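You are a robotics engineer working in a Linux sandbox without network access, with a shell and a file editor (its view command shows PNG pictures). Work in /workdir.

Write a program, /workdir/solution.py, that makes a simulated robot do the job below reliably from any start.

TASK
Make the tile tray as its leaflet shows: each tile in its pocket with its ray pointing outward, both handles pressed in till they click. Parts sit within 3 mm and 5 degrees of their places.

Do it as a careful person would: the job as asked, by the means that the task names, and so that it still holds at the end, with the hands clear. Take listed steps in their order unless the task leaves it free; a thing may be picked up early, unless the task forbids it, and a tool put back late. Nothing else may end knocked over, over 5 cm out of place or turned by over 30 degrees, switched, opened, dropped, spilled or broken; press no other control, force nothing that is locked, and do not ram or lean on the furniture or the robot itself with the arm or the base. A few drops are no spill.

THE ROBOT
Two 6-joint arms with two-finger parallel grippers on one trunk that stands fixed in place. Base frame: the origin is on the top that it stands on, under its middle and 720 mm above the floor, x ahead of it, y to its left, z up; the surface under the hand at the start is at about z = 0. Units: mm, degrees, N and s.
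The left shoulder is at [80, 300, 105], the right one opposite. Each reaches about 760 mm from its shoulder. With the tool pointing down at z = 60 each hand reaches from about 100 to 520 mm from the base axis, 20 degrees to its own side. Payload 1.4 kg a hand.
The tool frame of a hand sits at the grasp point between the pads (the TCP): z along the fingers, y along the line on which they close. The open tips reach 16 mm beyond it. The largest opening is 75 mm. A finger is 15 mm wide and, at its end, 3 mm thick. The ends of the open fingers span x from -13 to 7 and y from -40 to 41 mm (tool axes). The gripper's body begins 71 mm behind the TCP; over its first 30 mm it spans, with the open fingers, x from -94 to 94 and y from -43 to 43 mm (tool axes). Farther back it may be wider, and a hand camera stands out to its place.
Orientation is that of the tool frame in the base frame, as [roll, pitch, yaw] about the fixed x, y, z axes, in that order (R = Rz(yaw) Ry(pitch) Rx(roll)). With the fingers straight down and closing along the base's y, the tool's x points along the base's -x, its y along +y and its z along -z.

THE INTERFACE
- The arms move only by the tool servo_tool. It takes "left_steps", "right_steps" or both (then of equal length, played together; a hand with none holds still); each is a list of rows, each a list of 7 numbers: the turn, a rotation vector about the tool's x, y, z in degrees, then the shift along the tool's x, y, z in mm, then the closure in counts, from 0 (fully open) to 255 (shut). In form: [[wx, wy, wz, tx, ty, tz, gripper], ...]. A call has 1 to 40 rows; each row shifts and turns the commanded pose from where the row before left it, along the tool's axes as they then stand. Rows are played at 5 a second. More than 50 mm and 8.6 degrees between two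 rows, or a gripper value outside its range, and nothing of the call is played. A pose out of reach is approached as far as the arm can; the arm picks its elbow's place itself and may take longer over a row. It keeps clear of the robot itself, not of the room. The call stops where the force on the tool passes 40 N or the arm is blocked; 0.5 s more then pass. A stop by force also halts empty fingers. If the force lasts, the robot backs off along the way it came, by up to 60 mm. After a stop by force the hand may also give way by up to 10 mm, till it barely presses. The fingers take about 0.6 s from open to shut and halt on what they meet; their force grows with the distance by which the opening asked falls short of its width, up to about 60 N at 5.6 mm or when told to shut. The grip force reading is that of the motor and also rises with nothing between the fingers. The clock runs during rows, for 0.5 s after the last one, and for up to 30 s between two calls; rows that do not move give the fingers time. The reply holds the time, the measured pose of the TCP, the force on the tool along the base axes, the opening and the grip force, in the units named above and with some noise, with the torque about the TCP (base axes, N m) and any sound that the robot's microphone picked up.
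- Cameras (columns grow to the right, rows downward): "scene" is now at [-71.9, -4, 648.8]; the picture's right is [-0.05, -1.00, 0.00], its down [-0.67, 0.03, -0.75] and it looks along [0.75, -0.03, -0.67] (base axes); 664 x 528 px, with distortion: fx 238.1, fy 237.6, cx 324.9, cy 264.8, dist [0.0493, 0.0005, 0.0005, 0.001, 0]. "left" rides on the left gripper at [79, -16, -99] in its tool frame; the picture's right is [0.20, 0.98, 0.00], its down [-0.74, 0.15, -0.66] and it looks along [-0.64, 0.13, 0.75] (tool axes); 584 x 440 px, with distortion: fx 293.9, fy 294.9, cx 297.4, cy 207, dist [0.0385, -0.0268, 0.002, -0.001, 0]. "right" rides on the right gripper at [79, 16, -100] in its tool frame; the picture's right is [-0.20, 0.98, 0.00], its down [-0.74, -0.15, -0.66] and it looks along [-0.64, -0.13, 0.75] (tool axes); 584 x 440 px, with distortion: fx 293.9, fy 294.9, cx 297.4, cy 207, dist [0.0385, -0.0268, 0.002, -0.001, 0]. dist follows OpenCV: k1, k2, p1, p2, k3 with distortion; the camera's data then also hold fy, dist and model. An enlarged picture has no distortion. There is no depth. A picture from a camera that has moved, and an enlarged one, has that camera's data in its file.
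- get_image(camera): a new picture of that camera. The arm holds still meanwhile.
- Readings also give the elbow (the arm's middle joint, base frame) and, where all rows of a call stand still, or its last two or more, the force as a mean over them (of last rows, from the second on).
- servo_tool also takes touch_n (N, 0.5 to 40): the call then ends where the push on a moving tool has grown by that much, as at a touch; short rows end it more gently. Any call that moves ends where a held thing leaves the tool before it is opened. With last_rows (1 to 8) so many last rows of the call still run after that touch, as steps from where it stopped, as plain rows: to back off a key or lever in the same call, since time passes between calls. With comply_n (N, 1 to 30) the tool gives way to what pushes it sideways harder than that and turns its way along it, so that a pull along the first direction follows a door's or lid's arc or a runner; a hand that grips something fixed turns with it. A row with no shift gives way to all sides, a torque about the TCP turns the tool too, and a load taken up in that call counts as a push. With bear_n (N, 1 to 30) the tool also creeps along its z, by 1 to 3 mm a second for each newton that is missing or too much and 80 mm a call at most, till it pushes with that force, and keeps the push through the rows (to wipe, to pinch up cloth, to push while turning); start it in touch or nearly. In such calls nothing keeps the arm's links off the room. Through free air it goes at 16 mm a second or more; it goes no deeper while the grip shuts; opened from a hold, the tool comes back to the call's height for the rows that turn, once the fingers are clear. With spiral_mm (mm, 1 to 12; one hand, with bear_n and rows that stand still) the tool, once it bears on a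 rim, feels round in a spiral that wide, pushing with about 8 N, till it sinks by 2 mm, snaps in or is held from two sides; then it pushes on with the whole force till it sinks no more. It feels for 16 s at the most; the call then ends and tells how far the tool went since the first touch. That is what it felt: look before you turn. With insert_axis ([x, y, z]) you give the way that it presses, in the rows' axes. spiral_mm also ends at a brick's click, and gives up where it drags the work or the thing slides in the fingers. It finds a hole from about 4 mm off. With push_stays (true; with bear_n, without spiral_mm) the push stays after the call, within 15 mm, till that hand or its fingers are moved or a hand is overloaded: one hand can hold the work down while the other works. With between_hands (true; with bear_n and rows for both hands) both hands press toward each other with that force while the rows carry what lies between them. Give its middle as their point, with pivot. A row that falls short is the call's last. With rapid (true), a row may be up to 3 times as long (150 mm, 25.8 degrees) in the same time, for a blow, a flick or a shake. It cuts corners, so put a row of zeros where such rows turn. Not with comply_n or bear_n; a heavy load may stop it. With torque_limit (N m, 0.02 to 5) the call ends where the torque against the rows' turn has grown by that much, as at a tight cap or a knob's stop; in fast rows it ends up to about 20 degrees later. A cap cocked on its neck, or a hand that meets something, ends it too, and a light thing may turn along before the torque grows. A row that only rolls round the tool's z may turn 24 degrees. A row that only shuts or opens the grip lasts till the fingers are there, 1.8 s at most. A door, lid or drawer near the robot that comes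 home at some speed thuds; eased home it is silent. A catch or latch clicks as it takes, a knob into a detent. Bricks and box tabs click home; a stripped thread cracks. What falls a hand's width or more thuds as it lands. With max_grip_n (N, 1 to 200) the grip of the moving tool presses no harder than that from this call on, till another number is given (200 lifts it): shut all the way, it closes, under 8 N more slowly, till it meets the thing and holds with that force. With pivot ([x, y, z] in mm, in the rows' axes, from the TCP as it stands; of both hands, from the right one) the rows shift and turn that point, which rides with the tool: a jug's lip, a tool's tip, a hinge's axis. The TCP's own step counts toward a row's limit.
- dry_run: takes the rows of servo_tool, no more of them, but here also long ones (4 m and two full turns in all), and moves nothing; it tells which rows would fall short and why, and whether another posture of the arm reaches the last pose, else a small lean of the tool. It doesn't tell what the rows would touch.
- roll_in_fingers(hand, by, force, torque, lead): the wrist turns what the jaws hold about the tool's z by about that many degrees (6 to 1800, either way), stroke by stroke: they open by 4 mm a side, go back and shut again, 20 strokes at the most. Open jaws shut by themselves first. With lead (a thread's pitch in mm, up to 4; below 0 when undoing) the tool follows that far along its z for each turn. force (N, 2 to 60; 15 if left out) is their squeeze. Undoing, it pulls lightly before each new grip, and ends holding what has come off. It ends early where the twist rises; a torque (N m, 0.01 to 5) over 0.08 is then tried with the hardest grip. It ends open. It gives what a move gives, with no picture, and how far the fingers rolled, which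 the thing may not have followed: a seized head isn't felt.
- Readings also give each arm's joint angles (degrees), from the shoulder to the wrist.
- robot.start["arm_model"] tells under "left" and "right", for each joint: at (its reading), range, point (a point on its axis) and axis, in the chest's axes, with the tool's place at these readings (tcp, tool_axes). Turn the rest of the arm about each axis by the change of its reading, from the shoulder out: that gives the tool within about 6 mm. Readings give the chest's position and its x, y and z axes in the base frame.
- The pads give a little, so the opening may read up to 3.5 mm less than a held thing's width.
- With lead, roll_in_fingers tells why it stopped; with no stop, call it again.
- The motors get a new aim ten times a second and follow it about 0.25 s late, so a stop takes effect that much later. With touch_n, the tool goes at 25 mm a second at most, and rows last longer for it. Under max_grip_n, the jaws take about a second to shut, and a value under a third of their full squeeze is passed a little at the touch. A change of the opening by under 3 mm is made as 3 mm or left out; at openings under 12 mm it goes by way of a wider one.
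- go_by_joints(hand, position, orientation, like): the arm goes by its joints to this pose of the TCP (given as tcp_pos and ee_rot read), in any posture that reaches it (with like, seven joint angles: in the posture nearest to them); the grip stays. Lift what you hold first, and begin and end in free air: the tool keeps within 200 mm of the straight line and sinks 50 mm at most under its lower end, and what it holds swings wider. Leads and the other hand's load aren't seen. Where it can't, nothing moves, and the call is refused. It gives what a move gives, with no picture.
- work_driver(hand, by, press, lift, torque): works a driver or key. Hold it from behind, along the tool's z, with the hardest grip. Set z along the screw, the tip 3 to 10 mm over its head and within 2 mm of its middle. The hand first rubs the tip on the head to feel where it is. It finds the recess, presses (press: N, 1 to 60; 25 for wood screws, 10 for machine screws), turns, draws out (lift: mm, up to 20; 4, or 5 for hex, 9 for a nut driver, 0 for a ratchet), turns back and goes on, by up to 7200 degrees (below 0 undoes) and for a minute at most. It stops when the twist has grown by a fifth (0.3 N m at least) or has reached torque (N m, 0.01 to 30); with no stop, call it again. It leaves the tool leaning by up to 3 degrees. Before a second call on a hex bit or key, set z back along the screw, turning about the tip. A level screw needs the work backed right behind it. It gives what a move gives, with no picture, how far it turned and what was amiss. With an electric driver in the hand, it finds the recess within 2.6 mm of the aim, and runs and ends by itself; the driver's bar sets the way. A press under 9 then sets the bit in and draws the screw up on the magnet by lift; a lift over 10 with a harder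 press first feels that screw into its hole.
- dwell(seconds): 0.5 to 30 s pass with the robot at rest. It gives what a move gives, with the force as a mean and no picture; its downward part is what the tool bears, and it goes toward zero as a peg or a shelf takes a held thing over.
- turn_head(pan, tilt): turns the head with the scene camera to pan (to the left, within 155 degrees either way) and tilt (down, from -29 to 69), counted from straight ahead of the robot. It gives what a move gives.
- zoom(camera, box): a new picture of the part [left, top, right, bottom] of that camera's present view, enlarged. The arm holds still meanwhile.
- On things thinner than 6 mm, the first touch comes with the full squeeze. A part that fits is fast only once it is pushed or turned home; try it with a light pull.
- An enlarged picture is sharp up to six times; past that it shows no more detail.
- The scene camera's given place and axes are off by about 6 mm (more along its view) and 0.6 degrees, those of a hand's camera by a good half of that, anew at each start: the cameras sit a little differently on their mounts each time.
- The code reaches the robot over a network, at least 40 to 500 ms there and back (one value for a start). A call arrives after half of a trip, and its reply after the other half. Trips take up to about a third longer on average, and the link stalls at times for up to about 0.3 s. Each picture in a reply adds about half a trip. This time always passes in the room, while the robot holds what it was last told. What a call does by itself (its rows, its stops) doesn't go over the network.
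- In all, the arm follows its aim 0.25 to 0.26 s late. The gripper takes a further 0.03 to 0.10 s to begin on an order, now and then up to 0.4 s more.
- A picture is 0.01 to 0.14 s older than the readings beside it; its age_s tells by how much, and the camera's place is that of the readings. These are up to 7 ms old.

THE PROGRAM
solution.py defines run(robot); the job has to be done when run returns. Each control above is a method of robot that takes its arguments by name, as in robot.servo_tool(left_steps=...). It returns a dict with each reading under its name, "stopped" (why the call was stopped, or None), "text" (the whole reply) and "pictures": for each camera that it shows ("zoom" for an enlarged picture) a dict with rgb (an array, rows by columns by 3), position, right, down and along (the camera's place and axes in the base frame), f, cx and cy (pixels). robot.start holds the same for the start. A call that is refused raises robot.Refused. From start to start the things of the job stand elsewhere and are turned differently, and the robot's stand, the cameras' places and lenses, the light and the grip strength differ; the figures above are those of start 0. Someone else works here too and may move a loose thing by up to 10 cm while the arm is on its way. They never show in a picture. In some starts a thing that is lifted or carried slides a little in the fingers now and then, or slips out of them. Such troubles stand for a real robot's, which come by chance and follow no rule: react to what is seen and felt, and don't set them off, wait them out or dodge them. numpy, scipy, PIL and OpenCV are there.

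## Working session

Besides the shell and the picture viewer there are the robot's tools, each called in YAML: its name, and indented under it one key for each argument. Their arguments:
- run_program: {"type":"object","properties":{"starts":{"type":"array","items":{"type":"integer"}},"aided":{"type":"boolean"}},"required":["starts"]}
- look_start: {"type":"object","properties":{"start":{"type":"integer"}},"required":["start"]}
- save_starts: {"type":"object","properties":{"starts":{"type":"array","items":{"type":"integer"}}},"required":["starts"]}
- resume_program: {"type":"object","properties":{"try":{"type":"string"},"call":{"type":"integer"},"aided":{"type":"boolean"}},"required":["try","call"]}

Start 0 reads:
time: 0.0
left_tcp_pos: [398.4, 295.5, 113.0]
left_ee_rot: [-179.6, -0.1, 179.9]
left_wrist_force: [-0.3, -0.5, 0.2]
left_torque: [0.0, -0.03, -0.02]
left_finger_gap: 74.9
left_grasp_force: 0.0
left_joint angles: [0.6, 24.8, 0.0, 77.0, 78.3, 89.6, 0.5]
left_elbow: [191.0, 298.8, 345.1]
right_tcp_pos: [396.0, -297.2, 130.0]
right_ee_rot: [-179.8, -0.8, 179.9]
right_wrist_force: [0.1, -0.6, 0.9]
right_torque: [0.02, 0.05, -0.01]
right_finger_gap: 74.9
right_grasp_force: 0.0
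right_joint angles: [0.5, 25.3, 0.0, 72.6, 83.0, 90.2, 0.6]
right_elbow: [192.9, -299.0, 343.9]
chest position: [-0.0, -0.0, 105.1]
chest axes: [[1.0, 0.0, 0.0], [0.0, 1.0, 0.0], [0.0, 0.0, 1.0]]
head pan, tilt: [-2.6, 41.8]
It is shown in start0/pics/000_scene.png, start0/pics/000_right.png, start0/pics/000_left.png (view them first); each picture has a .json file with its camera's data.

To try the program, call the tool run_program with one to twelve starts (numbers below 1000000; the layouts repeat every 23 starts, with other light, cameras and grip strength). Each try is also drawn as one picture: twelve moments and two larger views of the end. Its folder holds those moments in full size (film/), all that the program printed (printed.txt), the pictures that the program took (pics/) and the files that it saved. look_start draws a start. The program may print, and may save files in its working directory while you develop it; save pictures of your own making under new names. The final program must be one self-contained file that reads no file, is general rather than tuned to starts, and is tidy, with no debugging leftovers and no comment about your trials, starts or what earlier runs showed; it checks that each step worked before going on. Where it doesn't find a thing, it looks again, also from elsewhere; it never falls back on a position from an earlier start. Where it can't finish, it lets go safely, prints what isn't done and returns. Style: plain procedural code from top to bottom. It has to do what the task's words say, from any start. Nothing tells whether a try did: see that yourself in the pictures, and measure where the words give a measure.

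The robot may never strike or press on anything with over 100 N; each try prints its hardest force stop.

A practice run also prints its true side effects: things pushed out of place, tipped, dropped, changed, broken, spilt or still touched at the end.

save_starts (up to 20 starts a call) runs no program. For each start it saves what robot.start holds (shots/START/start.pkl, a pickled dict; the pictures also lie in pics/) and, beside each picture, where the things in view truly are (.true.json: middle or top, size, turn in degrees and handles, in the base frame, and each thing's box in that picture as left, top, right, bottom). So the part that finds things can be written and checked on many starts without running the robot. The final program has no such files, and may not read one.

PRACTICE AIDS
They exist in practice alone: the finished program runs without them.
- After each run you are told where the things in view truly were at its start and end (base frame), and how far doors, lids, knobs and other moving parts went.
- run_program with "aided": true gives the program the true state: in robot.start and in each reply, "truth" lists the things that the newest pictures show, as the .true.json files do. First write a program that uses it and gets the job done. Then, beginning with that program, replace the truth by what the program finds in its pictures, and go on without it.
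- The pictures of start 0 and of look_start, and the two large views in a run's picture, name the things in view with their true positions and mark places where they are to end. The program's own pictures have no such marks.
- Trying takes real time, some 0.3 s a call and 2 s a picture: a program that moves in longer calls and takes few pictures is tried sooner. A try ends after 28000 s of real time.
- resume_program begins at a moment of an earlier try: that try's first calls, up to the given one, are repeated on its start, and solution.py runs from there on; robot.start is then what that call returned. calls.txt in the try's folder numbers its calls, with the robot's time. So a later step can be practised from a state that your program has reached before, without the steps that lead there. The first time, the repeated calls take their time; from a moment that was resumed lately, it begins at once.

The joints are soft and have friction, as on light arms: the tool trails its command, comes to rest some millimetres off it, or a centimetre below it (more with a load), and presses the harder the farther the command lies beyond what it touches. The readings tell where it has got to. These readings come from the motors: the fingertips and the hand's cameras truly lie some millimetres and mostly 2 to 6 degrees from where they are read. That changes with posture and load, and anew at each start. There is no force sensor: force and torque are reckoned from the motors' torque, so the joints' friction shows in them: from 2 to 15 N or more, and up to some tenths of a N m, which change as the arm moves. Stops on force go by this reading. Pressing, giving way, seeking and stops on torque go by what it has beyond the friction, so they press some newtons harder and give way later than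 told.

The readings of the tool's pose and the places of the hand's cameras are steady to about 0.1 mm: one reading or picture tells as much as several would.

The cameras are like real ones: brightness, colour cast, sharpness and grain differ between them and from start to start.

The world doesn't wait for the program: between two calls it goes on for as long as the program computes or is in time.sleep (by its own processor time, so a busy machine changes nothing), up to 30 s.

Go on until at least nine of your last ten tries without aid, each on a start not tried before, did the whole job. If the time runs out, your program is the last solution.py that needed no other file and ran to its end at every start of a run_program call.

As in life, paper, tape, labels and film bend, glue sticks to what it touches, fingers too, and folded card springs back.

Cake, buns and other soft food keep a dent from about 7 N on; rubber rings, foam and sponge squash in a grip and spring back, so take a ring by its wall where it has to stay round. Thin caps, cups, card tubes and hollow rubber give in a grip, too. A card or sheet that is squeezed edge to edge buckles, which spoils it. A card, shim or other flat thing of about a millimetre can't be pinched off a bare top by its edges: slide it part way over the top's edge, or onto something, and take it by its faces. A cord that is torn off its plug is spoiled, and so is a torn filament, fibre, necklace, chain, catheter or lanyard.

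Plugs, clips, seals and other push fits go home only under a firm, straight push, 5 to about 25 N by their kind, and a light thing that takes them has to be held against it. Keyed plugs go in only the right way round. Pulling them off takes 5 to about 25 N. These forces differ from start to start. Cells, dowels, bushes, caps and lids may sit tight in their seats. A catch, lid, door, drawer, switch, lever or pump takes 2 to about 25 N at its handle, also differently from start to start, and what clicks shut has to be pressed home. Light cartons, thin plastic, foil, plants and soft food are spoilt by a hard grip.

```bash
cd /workdir; ls -laR . | head -50; cat start0/pics/*.json; nproc; free -g; python3 -V; python3 -c "import cv2, scipy, numpy; print(cv2.__version__, scipy.__version__, numpy.__version__)"
```

```text
.:
total 16
drwxr-xr-x  4 agent agent 4096 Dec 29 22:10 .
drwxr-xr-x 22 root  root  4096 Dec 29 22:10 ..
drwxr-xr-x  2 agent agent 4096 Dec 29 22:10 pics
drwxr-xr-x  3 agent agent 4096 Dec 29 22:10 start0

./pics:
total 8
drwxr-xr-x 2 agent agent 4096 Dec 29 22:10 .
drwxr-xr-x 4 agent agent 4096 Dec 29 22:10 ..

./start0:
total 12
drwxr-xr-x 3 agent agent 4096 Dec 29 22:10 .
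drwxr-xr-x 4 agent agent 4096 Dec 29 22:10 ..
drwxr-xr-x 2 agent agent 4096 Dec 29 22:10 pics

./start0/pics:
total 1092
drwxr-xr-x 2 agent agent   4096 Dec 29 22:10 .
drwxr-xr-x 3 agent agent   4096 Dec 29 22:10 ..
-rw-r--r-- 1 agent agent    273 Jan  1  1970 000_left.json
-rw-r--r-- 1 agent agent 315044 Jan  1  1970 000_left.png
-rw-r--r-- 1 agent agent    275 Jan  1  1970 000_right.json
-rw-r--r-- 1 agent agent 370168 Jan  1  1970 000_right.png
-rw-r--r-- 1 agent agent    268 Jan  1  1970 000_scene.json
-rw-r--r-- 1 agent agent 406598 Jan  1  1970 000_scene.png
{"position": [319.3, 279.5, 212.9], "right": [-0.2022, 0.9793, -0.0068], "down": [0.7388, 0.1571, 0.6553], "along": [0.6428, 0.1276, -0.7553], "f": 293.9, "cx": 297.4, "cy": 207.0, "fy": 294.9, "dist": [0.0385, -0.0268, 0.002, -0.001, 0], "model": "radial", "age_s": 0.042}{"position": [318.5, -280.4, 230.5], "right": [0.2039, 0.9789, -0.0065], "down": [0.7471, -0.1513, 0.6472], "along": [0.6326, -0.1369, -0.7623], "f": 293.9, "cx": 297.4, "cy": 207.0, "fy": 294.9, "dist": [0.0385, -0.0268, 0.002, -0.001, 0], "model": "radial", "age_s": 0.031}{"position": [-71.9, -4.0, 648.8], "right": [-0.0453, -0.999, 0.0], "down": [-0.6653, 0.0302, -0.746], "along": [0.7452, -0.0338, -0.666], "f": 238.1, "cx": 324.9, "cy": 264.8, "fy": 237.6, "dist": [0.0493, 0.0005, 0.0005, 0.001, 0], "model": "radial", "age_s": 0.023}2
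               total        used        free      shared  buff/cache   available
Mem:               3           0           3           0           0           3
Swap:              0           0           0
Python 3.13.15
4.12.0 1.16.1 2.3.5
```

View /workdir/start0/pics/000_scene.png

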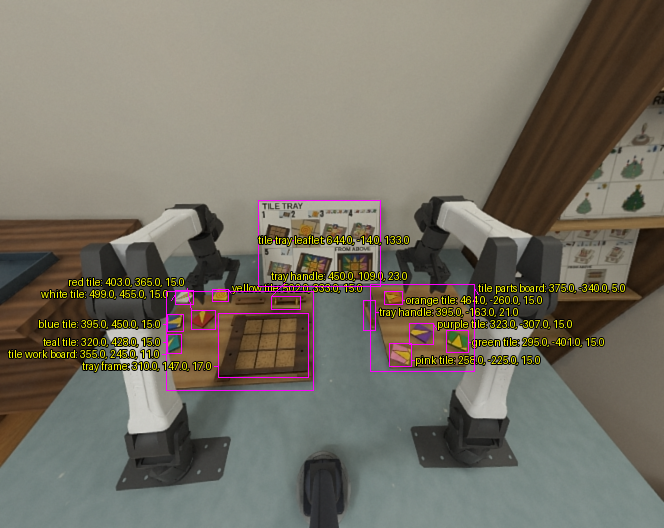

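View /workdir/start0/pics/000_right.png

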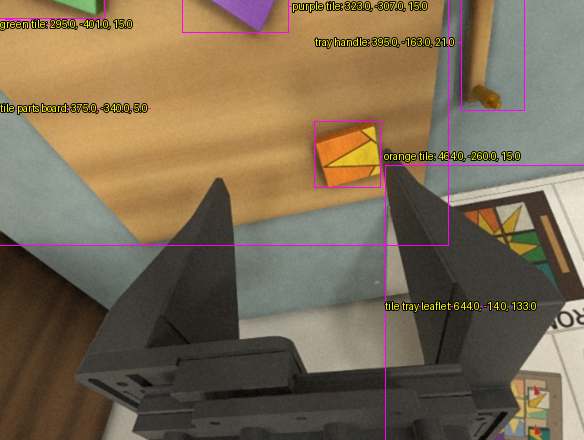

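View /workdir/start0/pics/000_left.png

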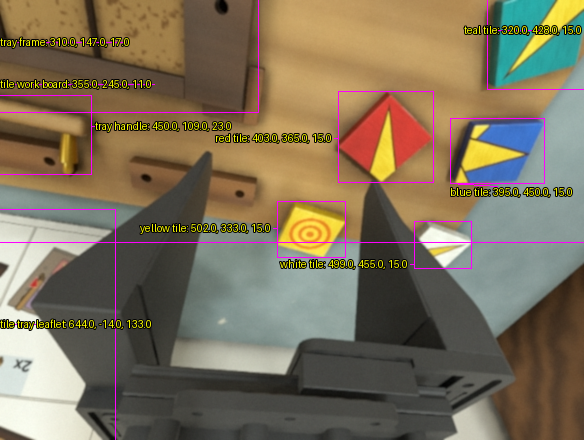

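save_starts:
  starts: [0,1,2,3,4,5,6,7,8,9,10,11]

```text
shots/0: start.pkl, pics/000_scene.true.json, pics/000_right.true.json, pics/000_left.true.json
shots/1: start.pkl, pics/000_scene.true.json, pics/000_right.true.json, pics/000_left.true.json
shots/2: start.pkl, pics/000_scene.true.json, pics/000_right.true.json, pics/000_left.true.json
shots/3: start.pkl, pics/000_scene.true.json, pics/000_right.true.json, pics/000_left.true.json
shots/4: start.pkl, pics/000_scene.true.json, pics/000_right.true.json, pics/000_left.true.json
shots/5: start.pkl, pics/000_scene.true.json, pics/000_right.true.json, pics/000_left.true.json
shots/6: start.pkl, pics/000_scene.true.json, pics/000_right.true.json, pics/000_left.true.json
shots/7: start.pkl, pics/000_scene.true.json, pics/000_right.true.json, pics/000_left.true.json
shots/8: start.pkl, pics/000_scene.true.json, pics/000_right.true.json, pics/000_left.true.json
shots/9: start.pkl, pics/000_scene.true.json, pics/000_right.true.json, pics/000_left.true.json
shots/10: start.pkl, pics/000_scene.true.json, pics/000_right.true.json, pics/000_left.true.json
shots/11: start.pkl, pics/000_scene.true.json, pics/000_right.true.json, pics/000_left.true.json
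```

```bash
cd /workdir; cat > solution.py <<'EOF'
import pickle
def run(robot):
    s = robot.start
    print({k:v for k,v in s.items() if k not in ('pictures',)})
    r = robot.zoom(camera='scene', box=[250,190,390,300])
    print(r['text'])
    print({k:(v if k!='rgb' else v.shape) for k,v in r['pictures']['zoom'].items()})
    r = robot.zoom(camera='scene', box=[200,280,330,390])
    r = robot.zoom(camera='scene', box=[350,275,480,380])
    r = robot.zoom(camera='scene', box=[150,275,280,380])
    r = robot.zoom(camera='scene', box=[255,195,325,250])
    r = robot.zoom(camera='scene', box=[315,195,385,250])
    r = robot.zoom(camera='scene', box=[255,240,325,295])
    r = robot.zoom(camera='scene', box=[315,240,385,295])
    print(r)
EOF
```

```text
(no output)
```

run_program:
  starts: [0]
  aided: true

```text
start 0: the program ran to its end; ended at 2 s after 8 calls; force stops 0; side effects: none; picture: runs/002_start0/film.png
truly, at the start (base frame, mm): teal tile middle [320.0, 428.0, 15.0], turned -151.0 degrees; blue tile middle [395.0, 450.0, 15.0], turned 15.0 degrees; purple tile middle [323.0, -307.0, 15.0], turned -133.0 degrees; green tile middle [295.0, -401.0, 15.0], turned 147.0 degrees; yellow tile middle [502.0, 333.0, 15.0], turned -9.0 degrees; pink tile middle [258.0, -225.0, 15.0], turned 65.0 degrees; white tile middle [499.0, 455.0, 15.0], turned -101.0 degrees; orange tile middle [464.0, -260.0, 15.0], turned 5.0 degrees; red tile middle [403.0, 365.0, 15.0], turned -117.0 degrees; tray handle middle [450.0, 109.0, 23.0], turned 178.0 degrees; tray handle middle [395.0, -163.0, 21.0], turned 96.0 degrees; tile work board middle [355.0, 245.0, 11.0], turned -90.0 degrees; tile parts board middle [375.0, -340.0, 5.0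], turned -90.0 degrees; tray frame middle [310.0, 147.0, 17.0], turned -90.0 degrees; tile tray leaflet middle [644.0, -14.0, 133.0], turned -91.0 degrees
truly, at the end (base frame, mm): teal tile middle [320.0, 428.0, 15.0], turned -151.0 degrees; blue tile middle [395.0, 450.0, 15.0], turned 15.0 degrees; purple tile middle [323.0, -307.0, 15.0], turned -133.0 degrees; green tile middle [295.0, -401.0, 15.0], turned 147.0 degrees; yellow tile middle [502.0, 333.0, 15.0], turned -9.0 degrees; pink tile middle [258.0, -225.0, 15.0], turned 65.0 degrees; white tile middle [499.0, 455.0, 15.0], turned -101.0 degrees; orange tile middle [464.0, -260.0, 15.0], turned 5.0 degrees; red tile middle [403.0, 365.0, 15.0], turned -117.0 degrees; tray handle middle [450.0, 109.0, 23.0], turned 178.0 degrees; tray handle middle [395.0, -163.0, 21.0], turned 96.0 degrees; tile work board middle [355.0, 245.0, 11.0], turned -90.0 degrees; tile parts board middle [375.0, -340.0, 5.0], turned -90.0 degrees; tray frame middle [310.0, 147.0, 17.0], turned -90.0 degrees; tile tray leaflet middle [644.0, -14.0, 133.0], turned -91.0 degrees
48.0, 48.0, 10.0], 'yaw': -101.0, 'tilt': 0, 'foot_top_z': [10.0, 20.0]}, {'name': 'orange tile', 'centre': [464.0, -260.0, 15.0], 'size': [48.0, 48.0, 10.0], 'yaw': 5.0, 'tilt': 0, 'foot_top_z': [10.0, 20.0]}, {'name': 'red tile', 'centre': [403.0, 365.0, 15.0], 'size': [48.0, 48.0, 10.0], 'yaw': -117.0, 'tilt': 0, 'foot_top_z': [10.0, 20.0]}, {'name': 'tray handle', 'centre': [450.0, 109.0, 23.0], 'size': [12.0, 96.0, 42.0], 'yaw': 178.0, 'tilt': 111, 'foot_top_z': [10.0, 36.0]}, {'name': 'tray handle', 'centre': [395.0, -163.0, 21.0], 'size': [12.0, 96.0, 42.0], 'yaw': 96.0, 'tilt': 180, 'foot_top_z': [0.0, 42.0]}, {'name': 'tile work board', 'centre':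 [355.0, 245.0, 11.0], 'size': [450.0, 310.0, 21.0], 'yaw': -90.0, 'tilt': 0, 'foot_top_z': [0.0, 21.0]}, {'name': 'tile parts board', 'centre': [375.0, -340.0, 5.0], 'size': [300.0, 300.0, 10.0], 'yaw': -90.0, 'tilt': 0, 'foot_top_z': [0.0, 10.0]}, {'name': 'tray frame', 'centre': [310.0, 147.0, 17.0], 'size': [228.0, 182.0, 14.0], 'yaw': -90.0, 'tilt': 0, 'foot_top_z': [10.0, 24.0]}, {'name': 'tile tray leaflet', 'centre': [644.0, -14.0, 133.0], 'size': [420.0, 193.0, 265.0], 'yaw': -91.0, 'tilt': 0, 'foot_top_z': [0.0, 265.0]}], 'pictures': {'zoom': {'position': array([-71.9,  -4. , 648.8]), 'right': array([-0.0453, -0.999 ,  0.    ]), 'down': array([-0.6653,  0.0302, -0.746 ]), 'along': array([ 0.7452, -0.0338, -0.666 ]), 'f': 2263.3, 'cx': 94.6, 'cy': 235.7, 'age_s': 0.049, 'rgb': array([[[159, 139, 106],
        [153, 135, 103],
        [154, 136, 102],
        ...,
        [117, 113,  99],
        [116, 110,  97],
        [115, 109,  97]],

       [[156, 137, 104],
        [155, 137, 104],
        [156, 138, 104],
        ...,
        [117, 112,  98],
        [117, 111,  97],
        [117, 111,  97]],

       [[152, 135, 101],
        [155, 138, 104],
        [155, 138, 104],
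        ...,
        [117, 111,  97],
        [117, 111,  96],
        [117, 111,  97]],

       ...,

       [[108, 120, 114],
        [108, 121, 115],
        [108, 121, 115],
        ...,
        [ 99,  53,  16],
        [ 99,  53,  15],
        [ 99,  52,  14]],

       [[108, 120, 114],
        [107, 120, 115],
        [108, 121, 115],
        ...,
        [ 98,  53,  17],
        [ 99,  52,  15],
        [ 99,  51,  15]],

       [[108, 120, 115],
        [108, 120, 114],
        [108, 121, 115],
        ...,
        [100,  55,  19],
        [101,  54,  17],
        [100,  54,  17]]], shape=(524, 664, 3), dtype=uint8)}}}
```

```bash
cd /workdir; ls -R runs/002_start0 | head -60; head -c 6000 runs/002_start0/printed.txt; cat runs/002_start0/calls.txt; cat shots/0/pics/000_scene.true.json
```

```text
runs/002_start0:
calls.txt
film
film.png
pics
printed.txt
solution.py

runs/002_start0/film:
00_0s.png
01_0s.png
02_0s.png
03_0s.png
04_0s.png
05_0s.png
06_2s.png
07_2s.png
08_2s.png
09_2s.png
10_2s.png
11_2s.png

runs/002_start0/pics:
000_left.json
000_left.png
000_right.json
000_right.png
000_scene.json
000_scene.png
001_zoom.json
001_zoom.png
002_zoom.json
002_zoom.png
003_zoom.json
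003_zoom.png
004_zoom.json
004_zoom.png
005_zoom.json
005_zoom.png
006_zoom.json
006_zoom.png
007_zoom.json
007_zoom.png
008_zoom.json
008_zoom.png
{'stopped': None, 'text': 'time: 0.0\nleft_tcp_pos: [398.4, 295.5, 113.0]\nleft_ee_rot: [-179.6, -0.1, 179.9]\nleft_wrist_force: [-0.3, -0.5, 0.2]\nleft_torque: [0.0, -0.03, -0.02]\nleft_finger_gap: 74.9\nleft_grasp_force: 0.0\nleft_joint angles: [0.6, 24.8, 0.0, 77.0, 78.3, 89.6, 0.5]\nleft_elbow: [191.0, 298.8, 345.1]\nright_tcp_pos: [396.0, -297.2, 130.0]\nright_ee_rot: [-179.8, -0.8, 179.9]\nright_wrist_force: [0.1, -0.6, 0.9]\nright_torque: [0.02, 0.05, -0.01]\nright_finger_gap: 74.9\nright_grasp_force: 0.0\nright_joint angles: [0.5, 25.3, 0.0, 72.6, 83.0, 90.2, 0.6]\nright_elbow: [192.9, -299.0, 343.9]\nchest position: [-0.0, -0.0, 105.1]\nchest axes: [[1.0, 0.0, 0.0], [0.0, 1.0, 0.0], [0.0, 0.0, 1.0]]\nhead pan, tilt: [-2.6, 41.8]', 'time': 0.0, 'left_tcp_pos': [398.4, 295.5, 113.0], 'left_ee_rot': [-179.6, -0.1, 179.9], 'left_wrist_force': [-0.3, -0.5, 0.2], 'left_torque': [0.0, -0.03, -0.02], 'left_finger_gap': 74.9, 'left_grasp_force': 0.0, 'left_joint angles': [0.6, 24.8, 0.0, 77.0, 78.3, 89.6, 0.5], 'left_elbow': [191.0, 298.8, 345.1], 'right_tcp_pos': [396.0, -297.2, 130.0], 'right_ee_rot': [-179.8, -0.8, 179.9], 'right_wrist_force': [0.1, -0.6, 0.9], 'right_torque': [0.02, 0.05, -0.01], 'right_finger_gap': 74.9, 'right_grasp_force': 0.0, 'right_joint angles': [0.5, 25.3, 0.0, 72.6, 83.0, 90.2, 0.6], 'right_elbow': [192.9, -299.0, 343.9], 'chest position': [-0.0, -0.0, 105.1], 'chest axes': [[1.0, 0.0, 0.0], [0.0, 1.0, 0.0], [0.0, 0.0, 1.0]], 'head pan, tilt': [-2.6, 41.8], 'truth': [{'name': 'teal tile', 'centre': [320.0, 428.0, 15.0], 'size': [48.0, 48.0, 10.0], 'yaw': -151.0, 'tilt': 0, 'foot_top_z': [10.0, 20.0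]}, {'name': 'blue tile', 'centre': [395.0, 450.0, 15.0], 'size': [48.0, 48.0, 10.0], 'yaw': 15.0, 'tilt': 0, 'foot_top_z': [10.0, 20.0]}, {'name': 'purple tile', 'centre': [323.0, -307.0, 15.0], 'size': [48.0, 48.0, 10.0], 'yaw': -133.0, 'tilt': 0, 'foot_top_z': [10.0, 20.0]}, {'name': 'green tile', 'centre': [295.0, -401.0, 15.0], 'size': [48.0, 48.0, 10.0], 'yaw': 147.0, 'tilt': 0, 'foot_top_z': [10.0, 20.0]}, {'name': 'yellow tile', 'centre': [502.0, 333.0, 15.0], 'size': [48.0, 48.0, 10.0], 'yaw': -9.0, 'tilt': 0, 'foot_top_z': [10.0, 20.0]}, {'name': 'pink tile', 'centre': [258.0, -225.0, 15.0], 'size': [48.0, 48.0, 10.0], 'yaw': 65.0, 'tilt': 0, 'foot_top_z': [10.0, 20.0]}, {'name': 'white tile', 'centre': [499.0, 455.0, 15.0], 'size': [48.0, 48.0, 10.0], 'yaw': -101.0, 'tilt': 0, 'foot_top_z': [10.0, 20.0]}, {'name': 'orange tile', 'centre': [464.0, -260.0, 15.0], 'size': [48.0, 48.0, 10.0], 'yaw': 5.0, 'tilt': 0, 'foot_top_z': [10.0, 20.0]}, {'name': 'red tile', 'centre': [403.0, 365.0, 15.0], 'size': [48.0, 48.0, 10.0], 'yaw': -117.0, 'tilt': 0, 'foot_top_z': [10.0, 20.0]}, {'name': 'tray handle', 'centre': [450.0, 109.0, 23.0], 'size': [12.0, 96.0, 42.0], 'yaw': 178.0, 'tilt': 111, 'foot_top_z': [10.0, 36.0]}, {'name': 'tray handle', 'centre': [395.0, -163.0, 21.0], 'size': [12.0, 96.0, 42.0], 'yaw': 96.0, 'tilt': 180, 'foot_top_z': [0.0, 42.0]}, {'name': 'tile work board', 'centre': [355.0, 245.0, 11.0], 'size': [450.0, 310.0, 21.0], 'yaw': -90.0, 'tilt': 0, 'foot_top_z': [0.0, 21.0]}, {'name': 'tile parts board', 'centre': [375.0, -340.0, 5.0], 'size': [300.0, 300.0, 10.0], 'yaw': -90.0, 'tilt': 0, 'foot_top_z': [0.0, 10.0]}, {'name': 'tray frame', 'centre': [310.0, 147.0, 17.0], 'size': [228.0, 182.0, 14.0], 'yaw': -90.0, 'tilt': 0, 'foot_top_z': [10.0, 24.0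]}, {'name': 'tile tray leaflet', 'centre': [644.0, -14.0, 133.0], 'size': [420.0, 193.0, 265.0], 'yaw': -91.0, 'tilt': 0, 'foot_top_z': [0.0, 265.0]}], 'arm_model': {'left': {'at': [0.55, 24.79, 0.0, 77.04, 78.25, 89.63, 0.47], 'range': [[-148.0, 173.0], [-88.0, 118.0], [0.0, 0.0], [2.0, 175.0], [-88.0, 88.0], [2.0, 178.0], [-118.0, 118.0]], 'point': [[60.0, 300.0, -40.9], [80.0, 299.8, 0.0], [80.0, 299.8, 0.0], [190.7, 298.7, 239.7], [442.8, 296.3, 248.2], [482.2, 295.9, 174.1], [442.6, 296.1, 138.9]], 'axis': [[0.0, 0.0, -1.0], [0.0096, 1.0, 0.0], [0.0, 0.0, 0.0], [0.0096, 1.0, 0.0], [0.0096, 1.0, 0.0], [1.0, -0.0096, -0.0016], [0.0016, 0.0065, 1.0]], 'slides': [False, False, False, False, False, False, False], 'tcp': [398.4, 295.3, 7.9], 'tool_axes': [[-1.0, 0.0013, 0.0016], [0.0013, 1.0, -0.0065], [-0.0016, -0.0065, -1.0]]}, 'right': {'at': [0.48, 25.29, 0.0, 72.59, 82.97, 90.17, 0.57], 'range': [[-148.0, 173.0], [-88.0, 118.0], [0.0, 0.0], [2.0, 175.0], [-88.0, 88.0], [2.0, 178.0], [-118.0, 118.0]], 'point': [[60.0, -300.0, -40.9], [80.0, -299.8, 0.0], [80.0, -299.8, 0.0], [192.8, -298.9, 238.7], [443.7, -296.8, 264.5], [482.1, -296.5, 190.0], [442.1, -296.9, 155.3]], 'axis': [[0.0, 0.0, 1.0], [-0.0083, 1.0, 0.0], [0.0, 0.0, 0.0], [-0.0083, 1.0, 0.0], [-0.0083, 1.0, 0.0], [-0.9999, -0.0083, 0.0149], [-0.0148, -0.0031, -0.9999]], 'slides': [False, False, False, False, False, False, False], 'tcp': [396.1, -297.3, 24.9], 'tool_axes': [[-0.9999, 0.0017, 0.0148], [0.0017, 1.0, -0.0032], [-0.0148, -0.0031, -0.9999]]}}}
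4.76 times; it has an f, cx and cy of its own
{'position': array([-71.9,  -4. , 648.8]), 'right': array([-0.0453, -0.999 ,  0.    ]), 'down': array([-0.6653,  0.0302, -0.746 ]), 'along': array([ 0.7452, -0.0338, -0.666 ]), 'f': 1134.0, 'cx': 355.1, 'cy': 355.5, 'age_s': 0.046, 'rgb': (524, 664, 3)}
{'stopped': None, 'text': '9.51 times; it has an f, cx and cy of its own', '9.51 times; it has an f, cx and cy of its own': '', 'truth': [{'name': 'teal tile', 'centre': [320.0, 428.0, 15.0], 'size': [48.0, 48.0, 10.0], 'yaw': -151.0, 'tilt': 0, 'foot_top_z': [10.0, 20.0]}, {'name': 'blue tile', 'centre': [395.0, 450.0, 15.0], 'size': [48.0, 48.0, 10.0], 'yaw': 15.0, 'tilt': 0, 'foot_top_z': [10.0, 20.0]}, {'name': 'purple tile', 'centre': [323.0, -307.0, 15.0], 'size': [48.0, 48.0, 10.0], 'yaw': -133.0, 'tilt': 0, 'foot_top_z': [10.0, 20.0]}, {'name': 'green tile', 'centre': [295.0, -401.0, 15.0], 'size': [48.0, 48.0, 10.0], 'yaw': 147.0, 'tilt': 0, 'foot_top_z': [10.0, 20.0]}, {'name': '1 0.2 s zoom
2 0.5 s zoom
3 0.7 s zoom
4 1.0 s zoom
5 1.2 s zoom
6 1.5 s zoom
7 1.8 s zoom
8 2.0 s zoom
{"time_s": 0.0, "things": [{"name": "teal tile", "centre": [320.0, 428.0, 15.0], "size": [48.0, 48.0, 10.0], "yaw": -151.0, "tilt": 0, "foot_top_z": [10.0, 20.0], "box": [167, 334, 181, 353]}, {"name": "blue tile", "centre": [395.0, 450.0, 15.0], "size": [48.0, 48.0, 10.0], "yaw": 15.0, "tilt": 0, "foot_top_z": [10.0, 20.0], "box": [167, 314, 183, 331]}, {"name": "purple tile", "centre": [323.0, -307.0, 15.0], "size": [48.0, 48.0, 10.0], "yaw": -133.0, "tilt": 0, "foot_top_z": [10.0, 20.0], "box": [409, 323, 433, 344]}, {"name": "green tile", "centre": [295.0, -401.0, 15.0], "size": [48.0, 48.0, 10.0], "yaw": 147.0, "tilt": 0, "foot_top_z": [10.0, 20.0], "box": [446, 330, 468, 352]}, {"name":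 "yellow tile", "centre": [502.0, 333.0, 15.0], "size": [48.0, 48.0, 10.0], "yaw": -9.0, "tilt": 0, "foot_top_z": [10.0, 20.0], "box": [212, 289, 228, 301]}, {"name": "pink tile", "centre": [258.0, -225.0, 15.0], "size": [48.0, 48.0, 10.0], "yaw": 65.0, "tilt": 0, "foot_top_z": [10.0, 20.0], "box": [389, 343, 411, 366]}, {"name": "white tile", "centre": [499.0, 455.0, 15.0], "size": [48.0, 48.0, 10.0], "yaw": -101.0, "tilt": 0, "foot_top_z": [10.0, 20.0], "box": [175, 290, 193, 304]}, {"name": "orange tile", "centre": [464.0, -260.0, 15.0], "size": [48.0, 48.0, 10.0], "yaw": 5.0, "tilt": 0, "foot_top_z": [10.0, 20.0], "box": [384, 291, 402, 304]}, {"name": "red tile", "centre": [403.0, 365.0, 15.0], "size": [48.0, 48.0, 10.0], "yaw": -117.0, "tilt": 0, "foot_top_z": [10.0, 20.0], "box": [191, 310, 215, 329]}, {"name": "tray handle", "centre": [450.0, 109.0, 23.0], "size": [12.0, 96.0, 42.0], "yaw": 178.0, "tilt": 111, "foot_top_z": [10.0, 36.0], "box": [271, 296, 300, 309]}, {"name": "tray handle", "centre": [395.0, -163.0, 21.0], "size": [12.0, 96.0, 42.0], "yaw": 96.0, "tilt": 180, "foot_top_z": [0.0, 42.0], "box": [363, 300, 375, 330]}, {"name": "tile work board", "centre": [355.0, 245.0, 11.0], "size": [450.0, 310.0, 21.0], "yaw": -90.0, "tilt": 0, "foot_top_z": [0.0, 21.0], "box": [166, 291, 313, 390]}, {"name": "tile parts board", "centre": [375.0, -340.0, 5.0], "size": [300.0, 300.0, 10.0], "yaw": -90.0, "tilt": 0, "foot_top_z": [0.0, 10.0], "box": [370, 284, 474, 371]}, {"name": "tray frame", "centre": [310.0, 147.0, 17.0], "size": [228.0, 182.0, 14.0], "yaw": -90.0, "tilt": 0, "foot_top_z": [10.0, 24.0], "box": [218, 313, 308, 377]}, {"name": "tile tray leaflet", "centre": [644.0, -14.0, 133.0], "size": [420.0, 193.0, 265.0], "yaw": -91.0, "tilt": 0, "foot_top_z":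 [0.0, 265.0], "box": [258, 200, 380, 286]}]}
```

View /workdir/runs/002_start0/pics/001_zoom.png

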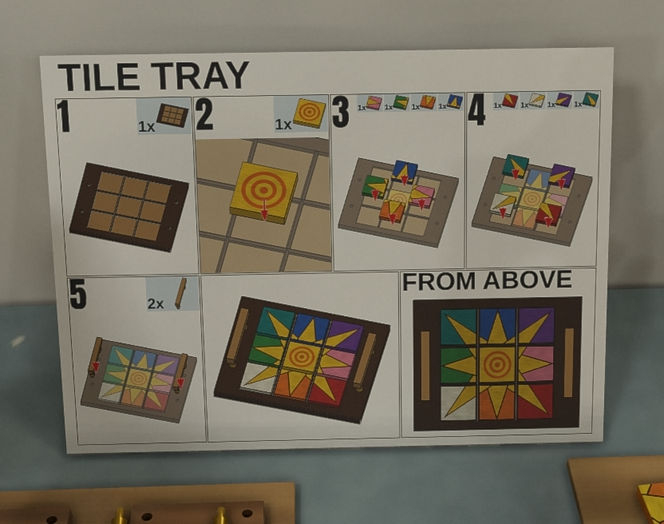

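View /workdir/runs/002_start0/pics/002_zoom.png

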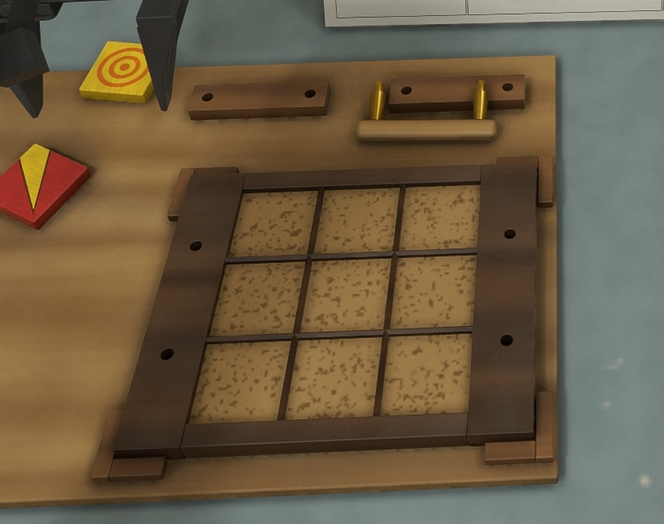

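View /workdir/runs/002_start0/pics/003_zoom.png

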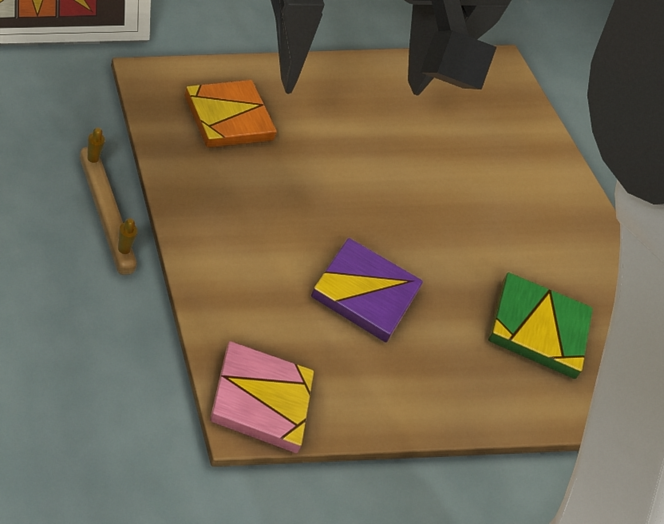

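View /workdir/runs/002_start0/pics/004_zoom.png

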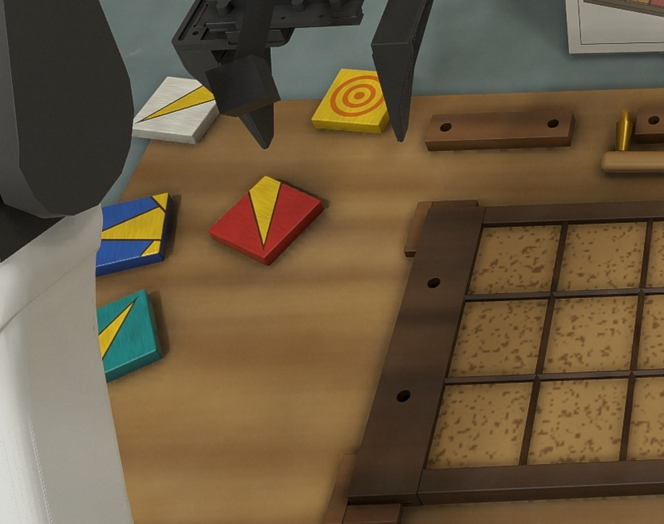

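```bash
cd /workdir; python3 -c "
import cv2,numpy as np
d='runs/002_start0/pics/'
im=[cv2.imread(d+'%03d_zoom.png'%i) for i in (5,6,7,8)]
print([i.shape for i in im])
cv2.imwrite('pics/leaf.png',np.vstack([np.hstack(im[:2]),np.hstack(im[2:])]))
"
```

```text
[(524, 664, 3), (524, 664, 3), (524, 664, 3), (524, 664, 3)]
```

View /workdir/pics/leaf.png

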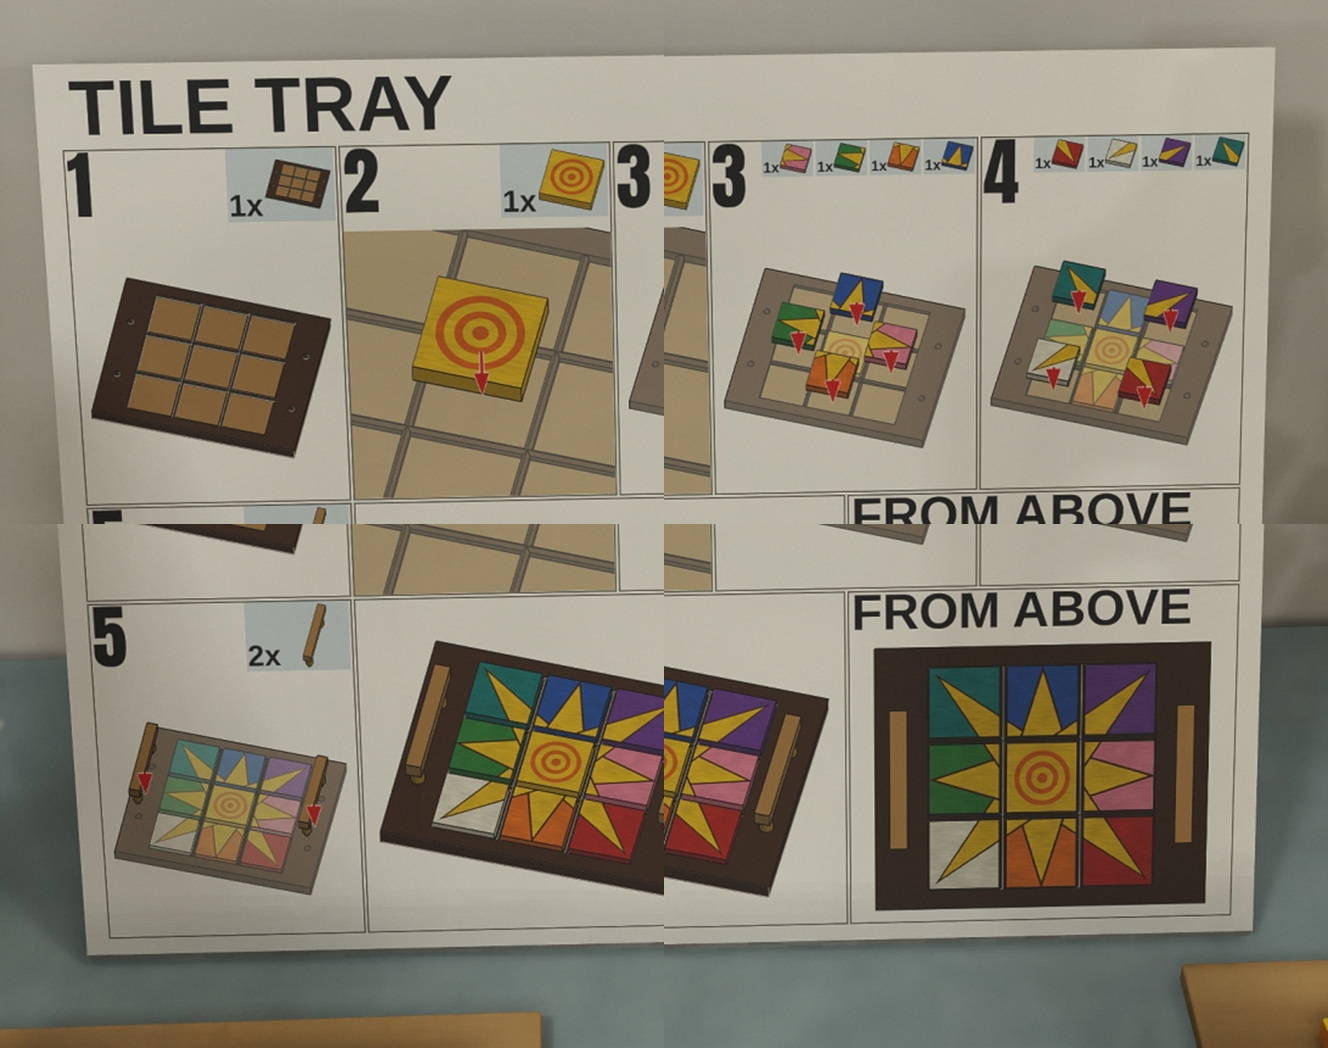

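```bash
cd /workdir; python3 -c "
import json
for s in range(12):
    t=json.load(open(f'shots/{s}/pics/000_scene.true.json'))
    print('start',s)
    for x in t['things']:
        print('   ',x['name'],x['centre'],x['size'],x['yaw'],x['tilt'],x['foot_top_z'], {k:v for k,v in x.items() if k not in ('name','centre','size','yaw','tilt','foot_top_z','box')} or '')
" | grep -v " tile \[" ; ls shots/1/pics; python3 -c "
import cv2,numpy as np
im=[cv2.imread(f'shots/{s}/pics/000_scene.png') for s in range(12)]
print([i.shape for i in im])
cv2.imwrite('pics/all.png',np.vstack([np.hstack(im[i*3:i*3+3]) for i in range(4)]))
"
```

```text
start 0
    tray handle [450.0, 109.0, 23.0] [12.0, 96.0, 42.0] 178.0 111 [10.0, 36.0] 
    tray handle [395.0, -163.0, 21.0] [12.0, 96.0, 42.0] 96.0 180 [0.0, 42.0] 
    tile work board [355.0, 245.0, 11.0] [450.0, 310.0, 21.0] -90.0 0 [0.0, 21.0] 
    tile parts board [375.0, -340.0, 5.0] [300.0, 300.0, 10.0] -90.0 0 [0.0, 10.0] 
    tray frame [310.0, 147.0, 17.0] [228.0, 182.0, 14.0] -90.0 0 [10.0, 24.0] 
    tile tray leaflet [644.0, -14.0, 133.0] [420.0, 193.0, 265.0] -91.0 0 [0.0, 265.0] 
start 1
    tray handle [470.0, 230.0, 33.0] [12.0, 96.0, 42.0] 0.0 0 [12.0, 54.0] 
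    tray handle [485.0, 46.0, 16.0] [12.0, 96.0, 42.0] -27.0 90 [10.0, 22.0] 
    tile work board [355.0, 245.0, 11.0] [450.0, 310.0, 21.0] -90.0 0 [0.0, 21.0] 
    tile parts board [391.0, -385.0, 5.0] [300.0, 300.0, 10.0] -89.0 0 [0.0, 10.0] 
    tray frame [310.0, 147.0, 17.0] [228.0, 182.0, 14.0] -90.0 0 [10.0, 24.0] 
    tile tray leaflet [640.0, 10.0, 133.0] [420.0, 193.0, 265.0] -90.0 0 [0.0, 265.0] 
start 2
    tray handle [470.0, 230.0, 33.0] [12.0, 96.0, 42.0] 0.0 0 [12.0, 54.0] 
    tray handle [379.0, -174.0, 13.0] [12.0, 96.0, 42.0] 90.0 86 [-2.0, 29.0] 
    tile parts board [363.0, -340.0, 5.0] [300.0, 300.0, 10.0] -90.0 0 [0.0, 10.0] 
    tile work board [355.0, 245.0, 11.0] [450.0, 310.0, 21.0] -90.0 0 [0.0, 21.0] 
    tray frame [310.0, 147.0, 17.0] [228.0, 182.0, 14.0] -90.0 0 [10.0, 24.0] 
    tile tray leaflet [640.0, 10.0, 133.0] [420.0, 193.0, 265.0] -90.0 0 [0.0, 265.0] 
start 3
    tray handle [353.0, 44.0, 6.0] [12.0, 96.0, 42.0] 91.0 90 [0.0, 12.0] 
    tray handle [422.0, 185.0, 16.0] [12.0, 96.0, 42.0] -82.0 90 [10.0, 22.0] 
    tile parts board [321.0, -327.0, 5.0] [300.0, 300.0, 10.0] -94.0 0 [0.0, 10.0] 
    tile work board [305.0, 295.0, 11.0] [450.0, 310.0, 21.0] -90.0 0 [0.0, 21.0] 
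    tray frame [260.0, 197.0, 17.0] [228.0, 182.0, 14.0] -90.0 0 [10.0, 24.0] 
    tile tray leaflet [597.0, 62.0, 133.0] [420.0, 193.0, 265.0] -90.0 0 [0.0, 265.0] 
start 4
    tray handle [452.0, 191.0, 23.0] [12.0, 96.0, 42.0] -125.0 90 [10.0, 37.0] 
    tray handle [399.0, 26.0, 6.0] [12.0, 96.0, 42.0] -148.0 90 [0.0, 12.0] 
    tile parts board [343.0, -253.0, 5.0] [300.0, 300.0, 10.0] -100.0 0 [0.0, 10.0] 
    tile work board [355.0, 345.0, 11.0] [450.0, 310.0, 21.0] -90.0 0 [0.0, 21.0] 
    tray frame [310.0, 247.0, 17.0] [228.0, 182.0, 14.0] -90.0 0 [10.0, 24.0] 
    order tray [430.0, 980.0, 195.0] [280.0, 170.0, 30.0] -90.0 0 [180.0, 210.0] 
start 5
    tray handle [426.0, 139.0, 16.0] [12.0, 96.0, 42.0] 174.0 90 [10.0, 22.0] 
    tray handle [481.0, -91.0, 6.0] [12.0, 96.0, 42.0] 5.0 90 [0.0, 12.0] 
    tile work board [355.0, 245.0, 11.0] [450.0, 310.0, 21.0] -90.0 0 [0.0, 21.0] 
    tile parts board [337.0, -326.0, 5.0] [300.0, 300.0, 10.0] -92.0 0 [0.0, 10.0] 
    tray frame [310.0, 147.0, 17.0] [228.0, 182.0, 14.0] -90.0 0 [10.0, 24.0] 
    tile tray leaflet [640.0, 10.0, 133.0] [420.0, 193.0, 265.0] -90.0 0 [0.0, 265.0] 
start 6
    tray handle [415.0, 317.0, 16.0] [12.0, 96.0, 42.0] 86.0 90 [10.0, 22.0] 
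    tray handle [378.0, 71.0, 6.0] [12.0, 96.0, 42.0] 179.0 90 [0.0, 12.0] 
    tile parts board [306.0, -206.0, 5.0] [300.0, 300.0, 10.0] -91.0 0 [0.0, 10.0] 
    tile work board [305.0, 395.0, 11.0] [450.0, 310.0, 21.0] -90.0 0 [0.0, 21.0] 
    tray frame [260.0, 297.0, 17.0] [228.0, 182.0, 14.0] -90.0 0 [10.0, 24.0] 
    order tray [380.0, 1030.0, 195.0] [280.0, 170.0, 30.0] -90.0 0 [180.0, 210.0] 
start 7
    tray handle [429.0, 203.0, 16.0] [12.0, 96.0, 42.0] 175.0 90 [10.0, 22.0] 
    tray handle [441.0, 19.0, 6.0] [12.0, 96.0, 42.0] -60.0 90 [0.0, 12.0] 
    tile work board [355.0, 345.0, 11.0] [450.0, 310.0, 21.0] -90.0 0 [0.0, 21.0] 
    tile parts board [372.0, -240.0, 5.0] [300.0, 300.0, 10.0] -89.0 0 [0.0, 10.0] 
    tray frame [310.0, 247.0, 17.0] [228.0, 182.0, 14.0] -90.0 0 [10.0, 24.0] 
    tile tray leaflet [647.0, 116.0, 133.0] [420.0, 193.0, 265.0] -90.0 0 [0.0, 265.0] 
start 8
    tray handle [401.0, 50.0, 6.0] [12.0, 96.0, 42.0] 129.0 90 [0.0, 12.0] 
    tray handle [501.0, 407.0, 16.0] [12.0, 96.0, 42.0] 66.0 90 [10.0, 22.0] 
    tile parts board [375.0, -240.0, 5.0] [300.0, 300.0, 10.0] -90.0 0 [0.0, 10.0] 
    tile work board [355.0, 345.0, 11.0] [450.0, 310.0, 21.0] -90.0 0 [0.0, 21.0] 
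    tray frame [310.0, 247.0, 17.0] [228.0, 182.0, 14.0] -90.0 0 [10.0, 24.0] 
start 9
    tray handle [452.0, 189.0, 16.0] [12.0, 96.0, 42.0] -155.0 90 [10.0, 22.0] 
    tray handle [462.0, -55.0, 6.0] [12.0, 96.0, 42.0] 111.0 90 [0.0, 12.0] 
    tile parts board [359.0, -319.0, 5.0] [300.0, 300.0, 10.0] -91.0 0 [0.0, 10.0] 
    tile work board [355.0, 245.0, 11.0] [450.0, 310.0, 21.0] -90.0 0 [0.0, 21.0] 
    tray frame [310.0, 147.0, 17.0] [228.0, 182.0, 14.0] -90.0 0 [10.0, 24.0] 
    tile tray leaflet [640.0, 10.0, 133.0] [420.0, 193.0, 265.0] -90.0 0 [0.0, 265.0] 
start 10
    tray handle [460.0, 239.0, 16.0] [12.0, 96.0, 42.0] 38.0 90 [10.0, 22.0] 
    tray handle [467.0, -5.0, 6.0] [12.0, 96.0, 42.0] 57.0 90 [0.0, 12.0] 
    tile parts board [403.0, -334.0, 5.0] [300.0, 300.0, 10.0] -93.0 0 [0.0, 10.0] 
    tile work board [355.0, 295.0, 11.0] [450.0, 310.0, 21.0] -90.0 0 [0.0, 21.0] 
    tray frame [310.0, 197.0, 17.0] [228.0, 182.0, 14.0] -90.0 0 [10.0, 24.0] 
    tile tray leaflet [640.0, 60.0, 133.0] [420.0, 193.0, 265.0] -90.0 0 [0.0, 265.0] 
start 11
    tray handle [492.0, 228.0, 16.0] [12.0, 96.0, 42.0] -132.0 90 [10.0, 22.0] 
    tray handle [429.0, 41.0, 6.0] [12.0, 96.0, 42.0] 68.0 90 [0.0, 12.0] 
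    tile parts board [362.0, -186.0, 5.0] [300.0, 300.0, 10.0] -87.0 0 [0.0, 10.0] 
    tile work board [355.0, 345.0, 11.0] [450.0, 310.0, 21.0] -90.0 0 [0.0, 21.0] 
    tray frame [310.0, 247.0, 17.0] [228.0, 182.0, 14.0] -90.0 0 [10.0, 24.0] 
    order tray [430.0, 980.0, 195.0] [280.0, 170.0, 30.0] -90.0 0 [180.0, 210.0] 
000_left.json
000_left.png
000_left.true.json
000_right.json
000_right.png
000_right.true.json
000_scene.json
000_scene.png
000_scene.true.json
[(528, 664, 3), (528, 664, 3), (528, 664, 3), (528, 664, 3), (528, 664, 3), (528, 664, 3), (528, 664, 3), (528, 664, 3), (528, 664, 3), (528, 664, 3), (528, 664, 3), (528, 664, 3)]
```

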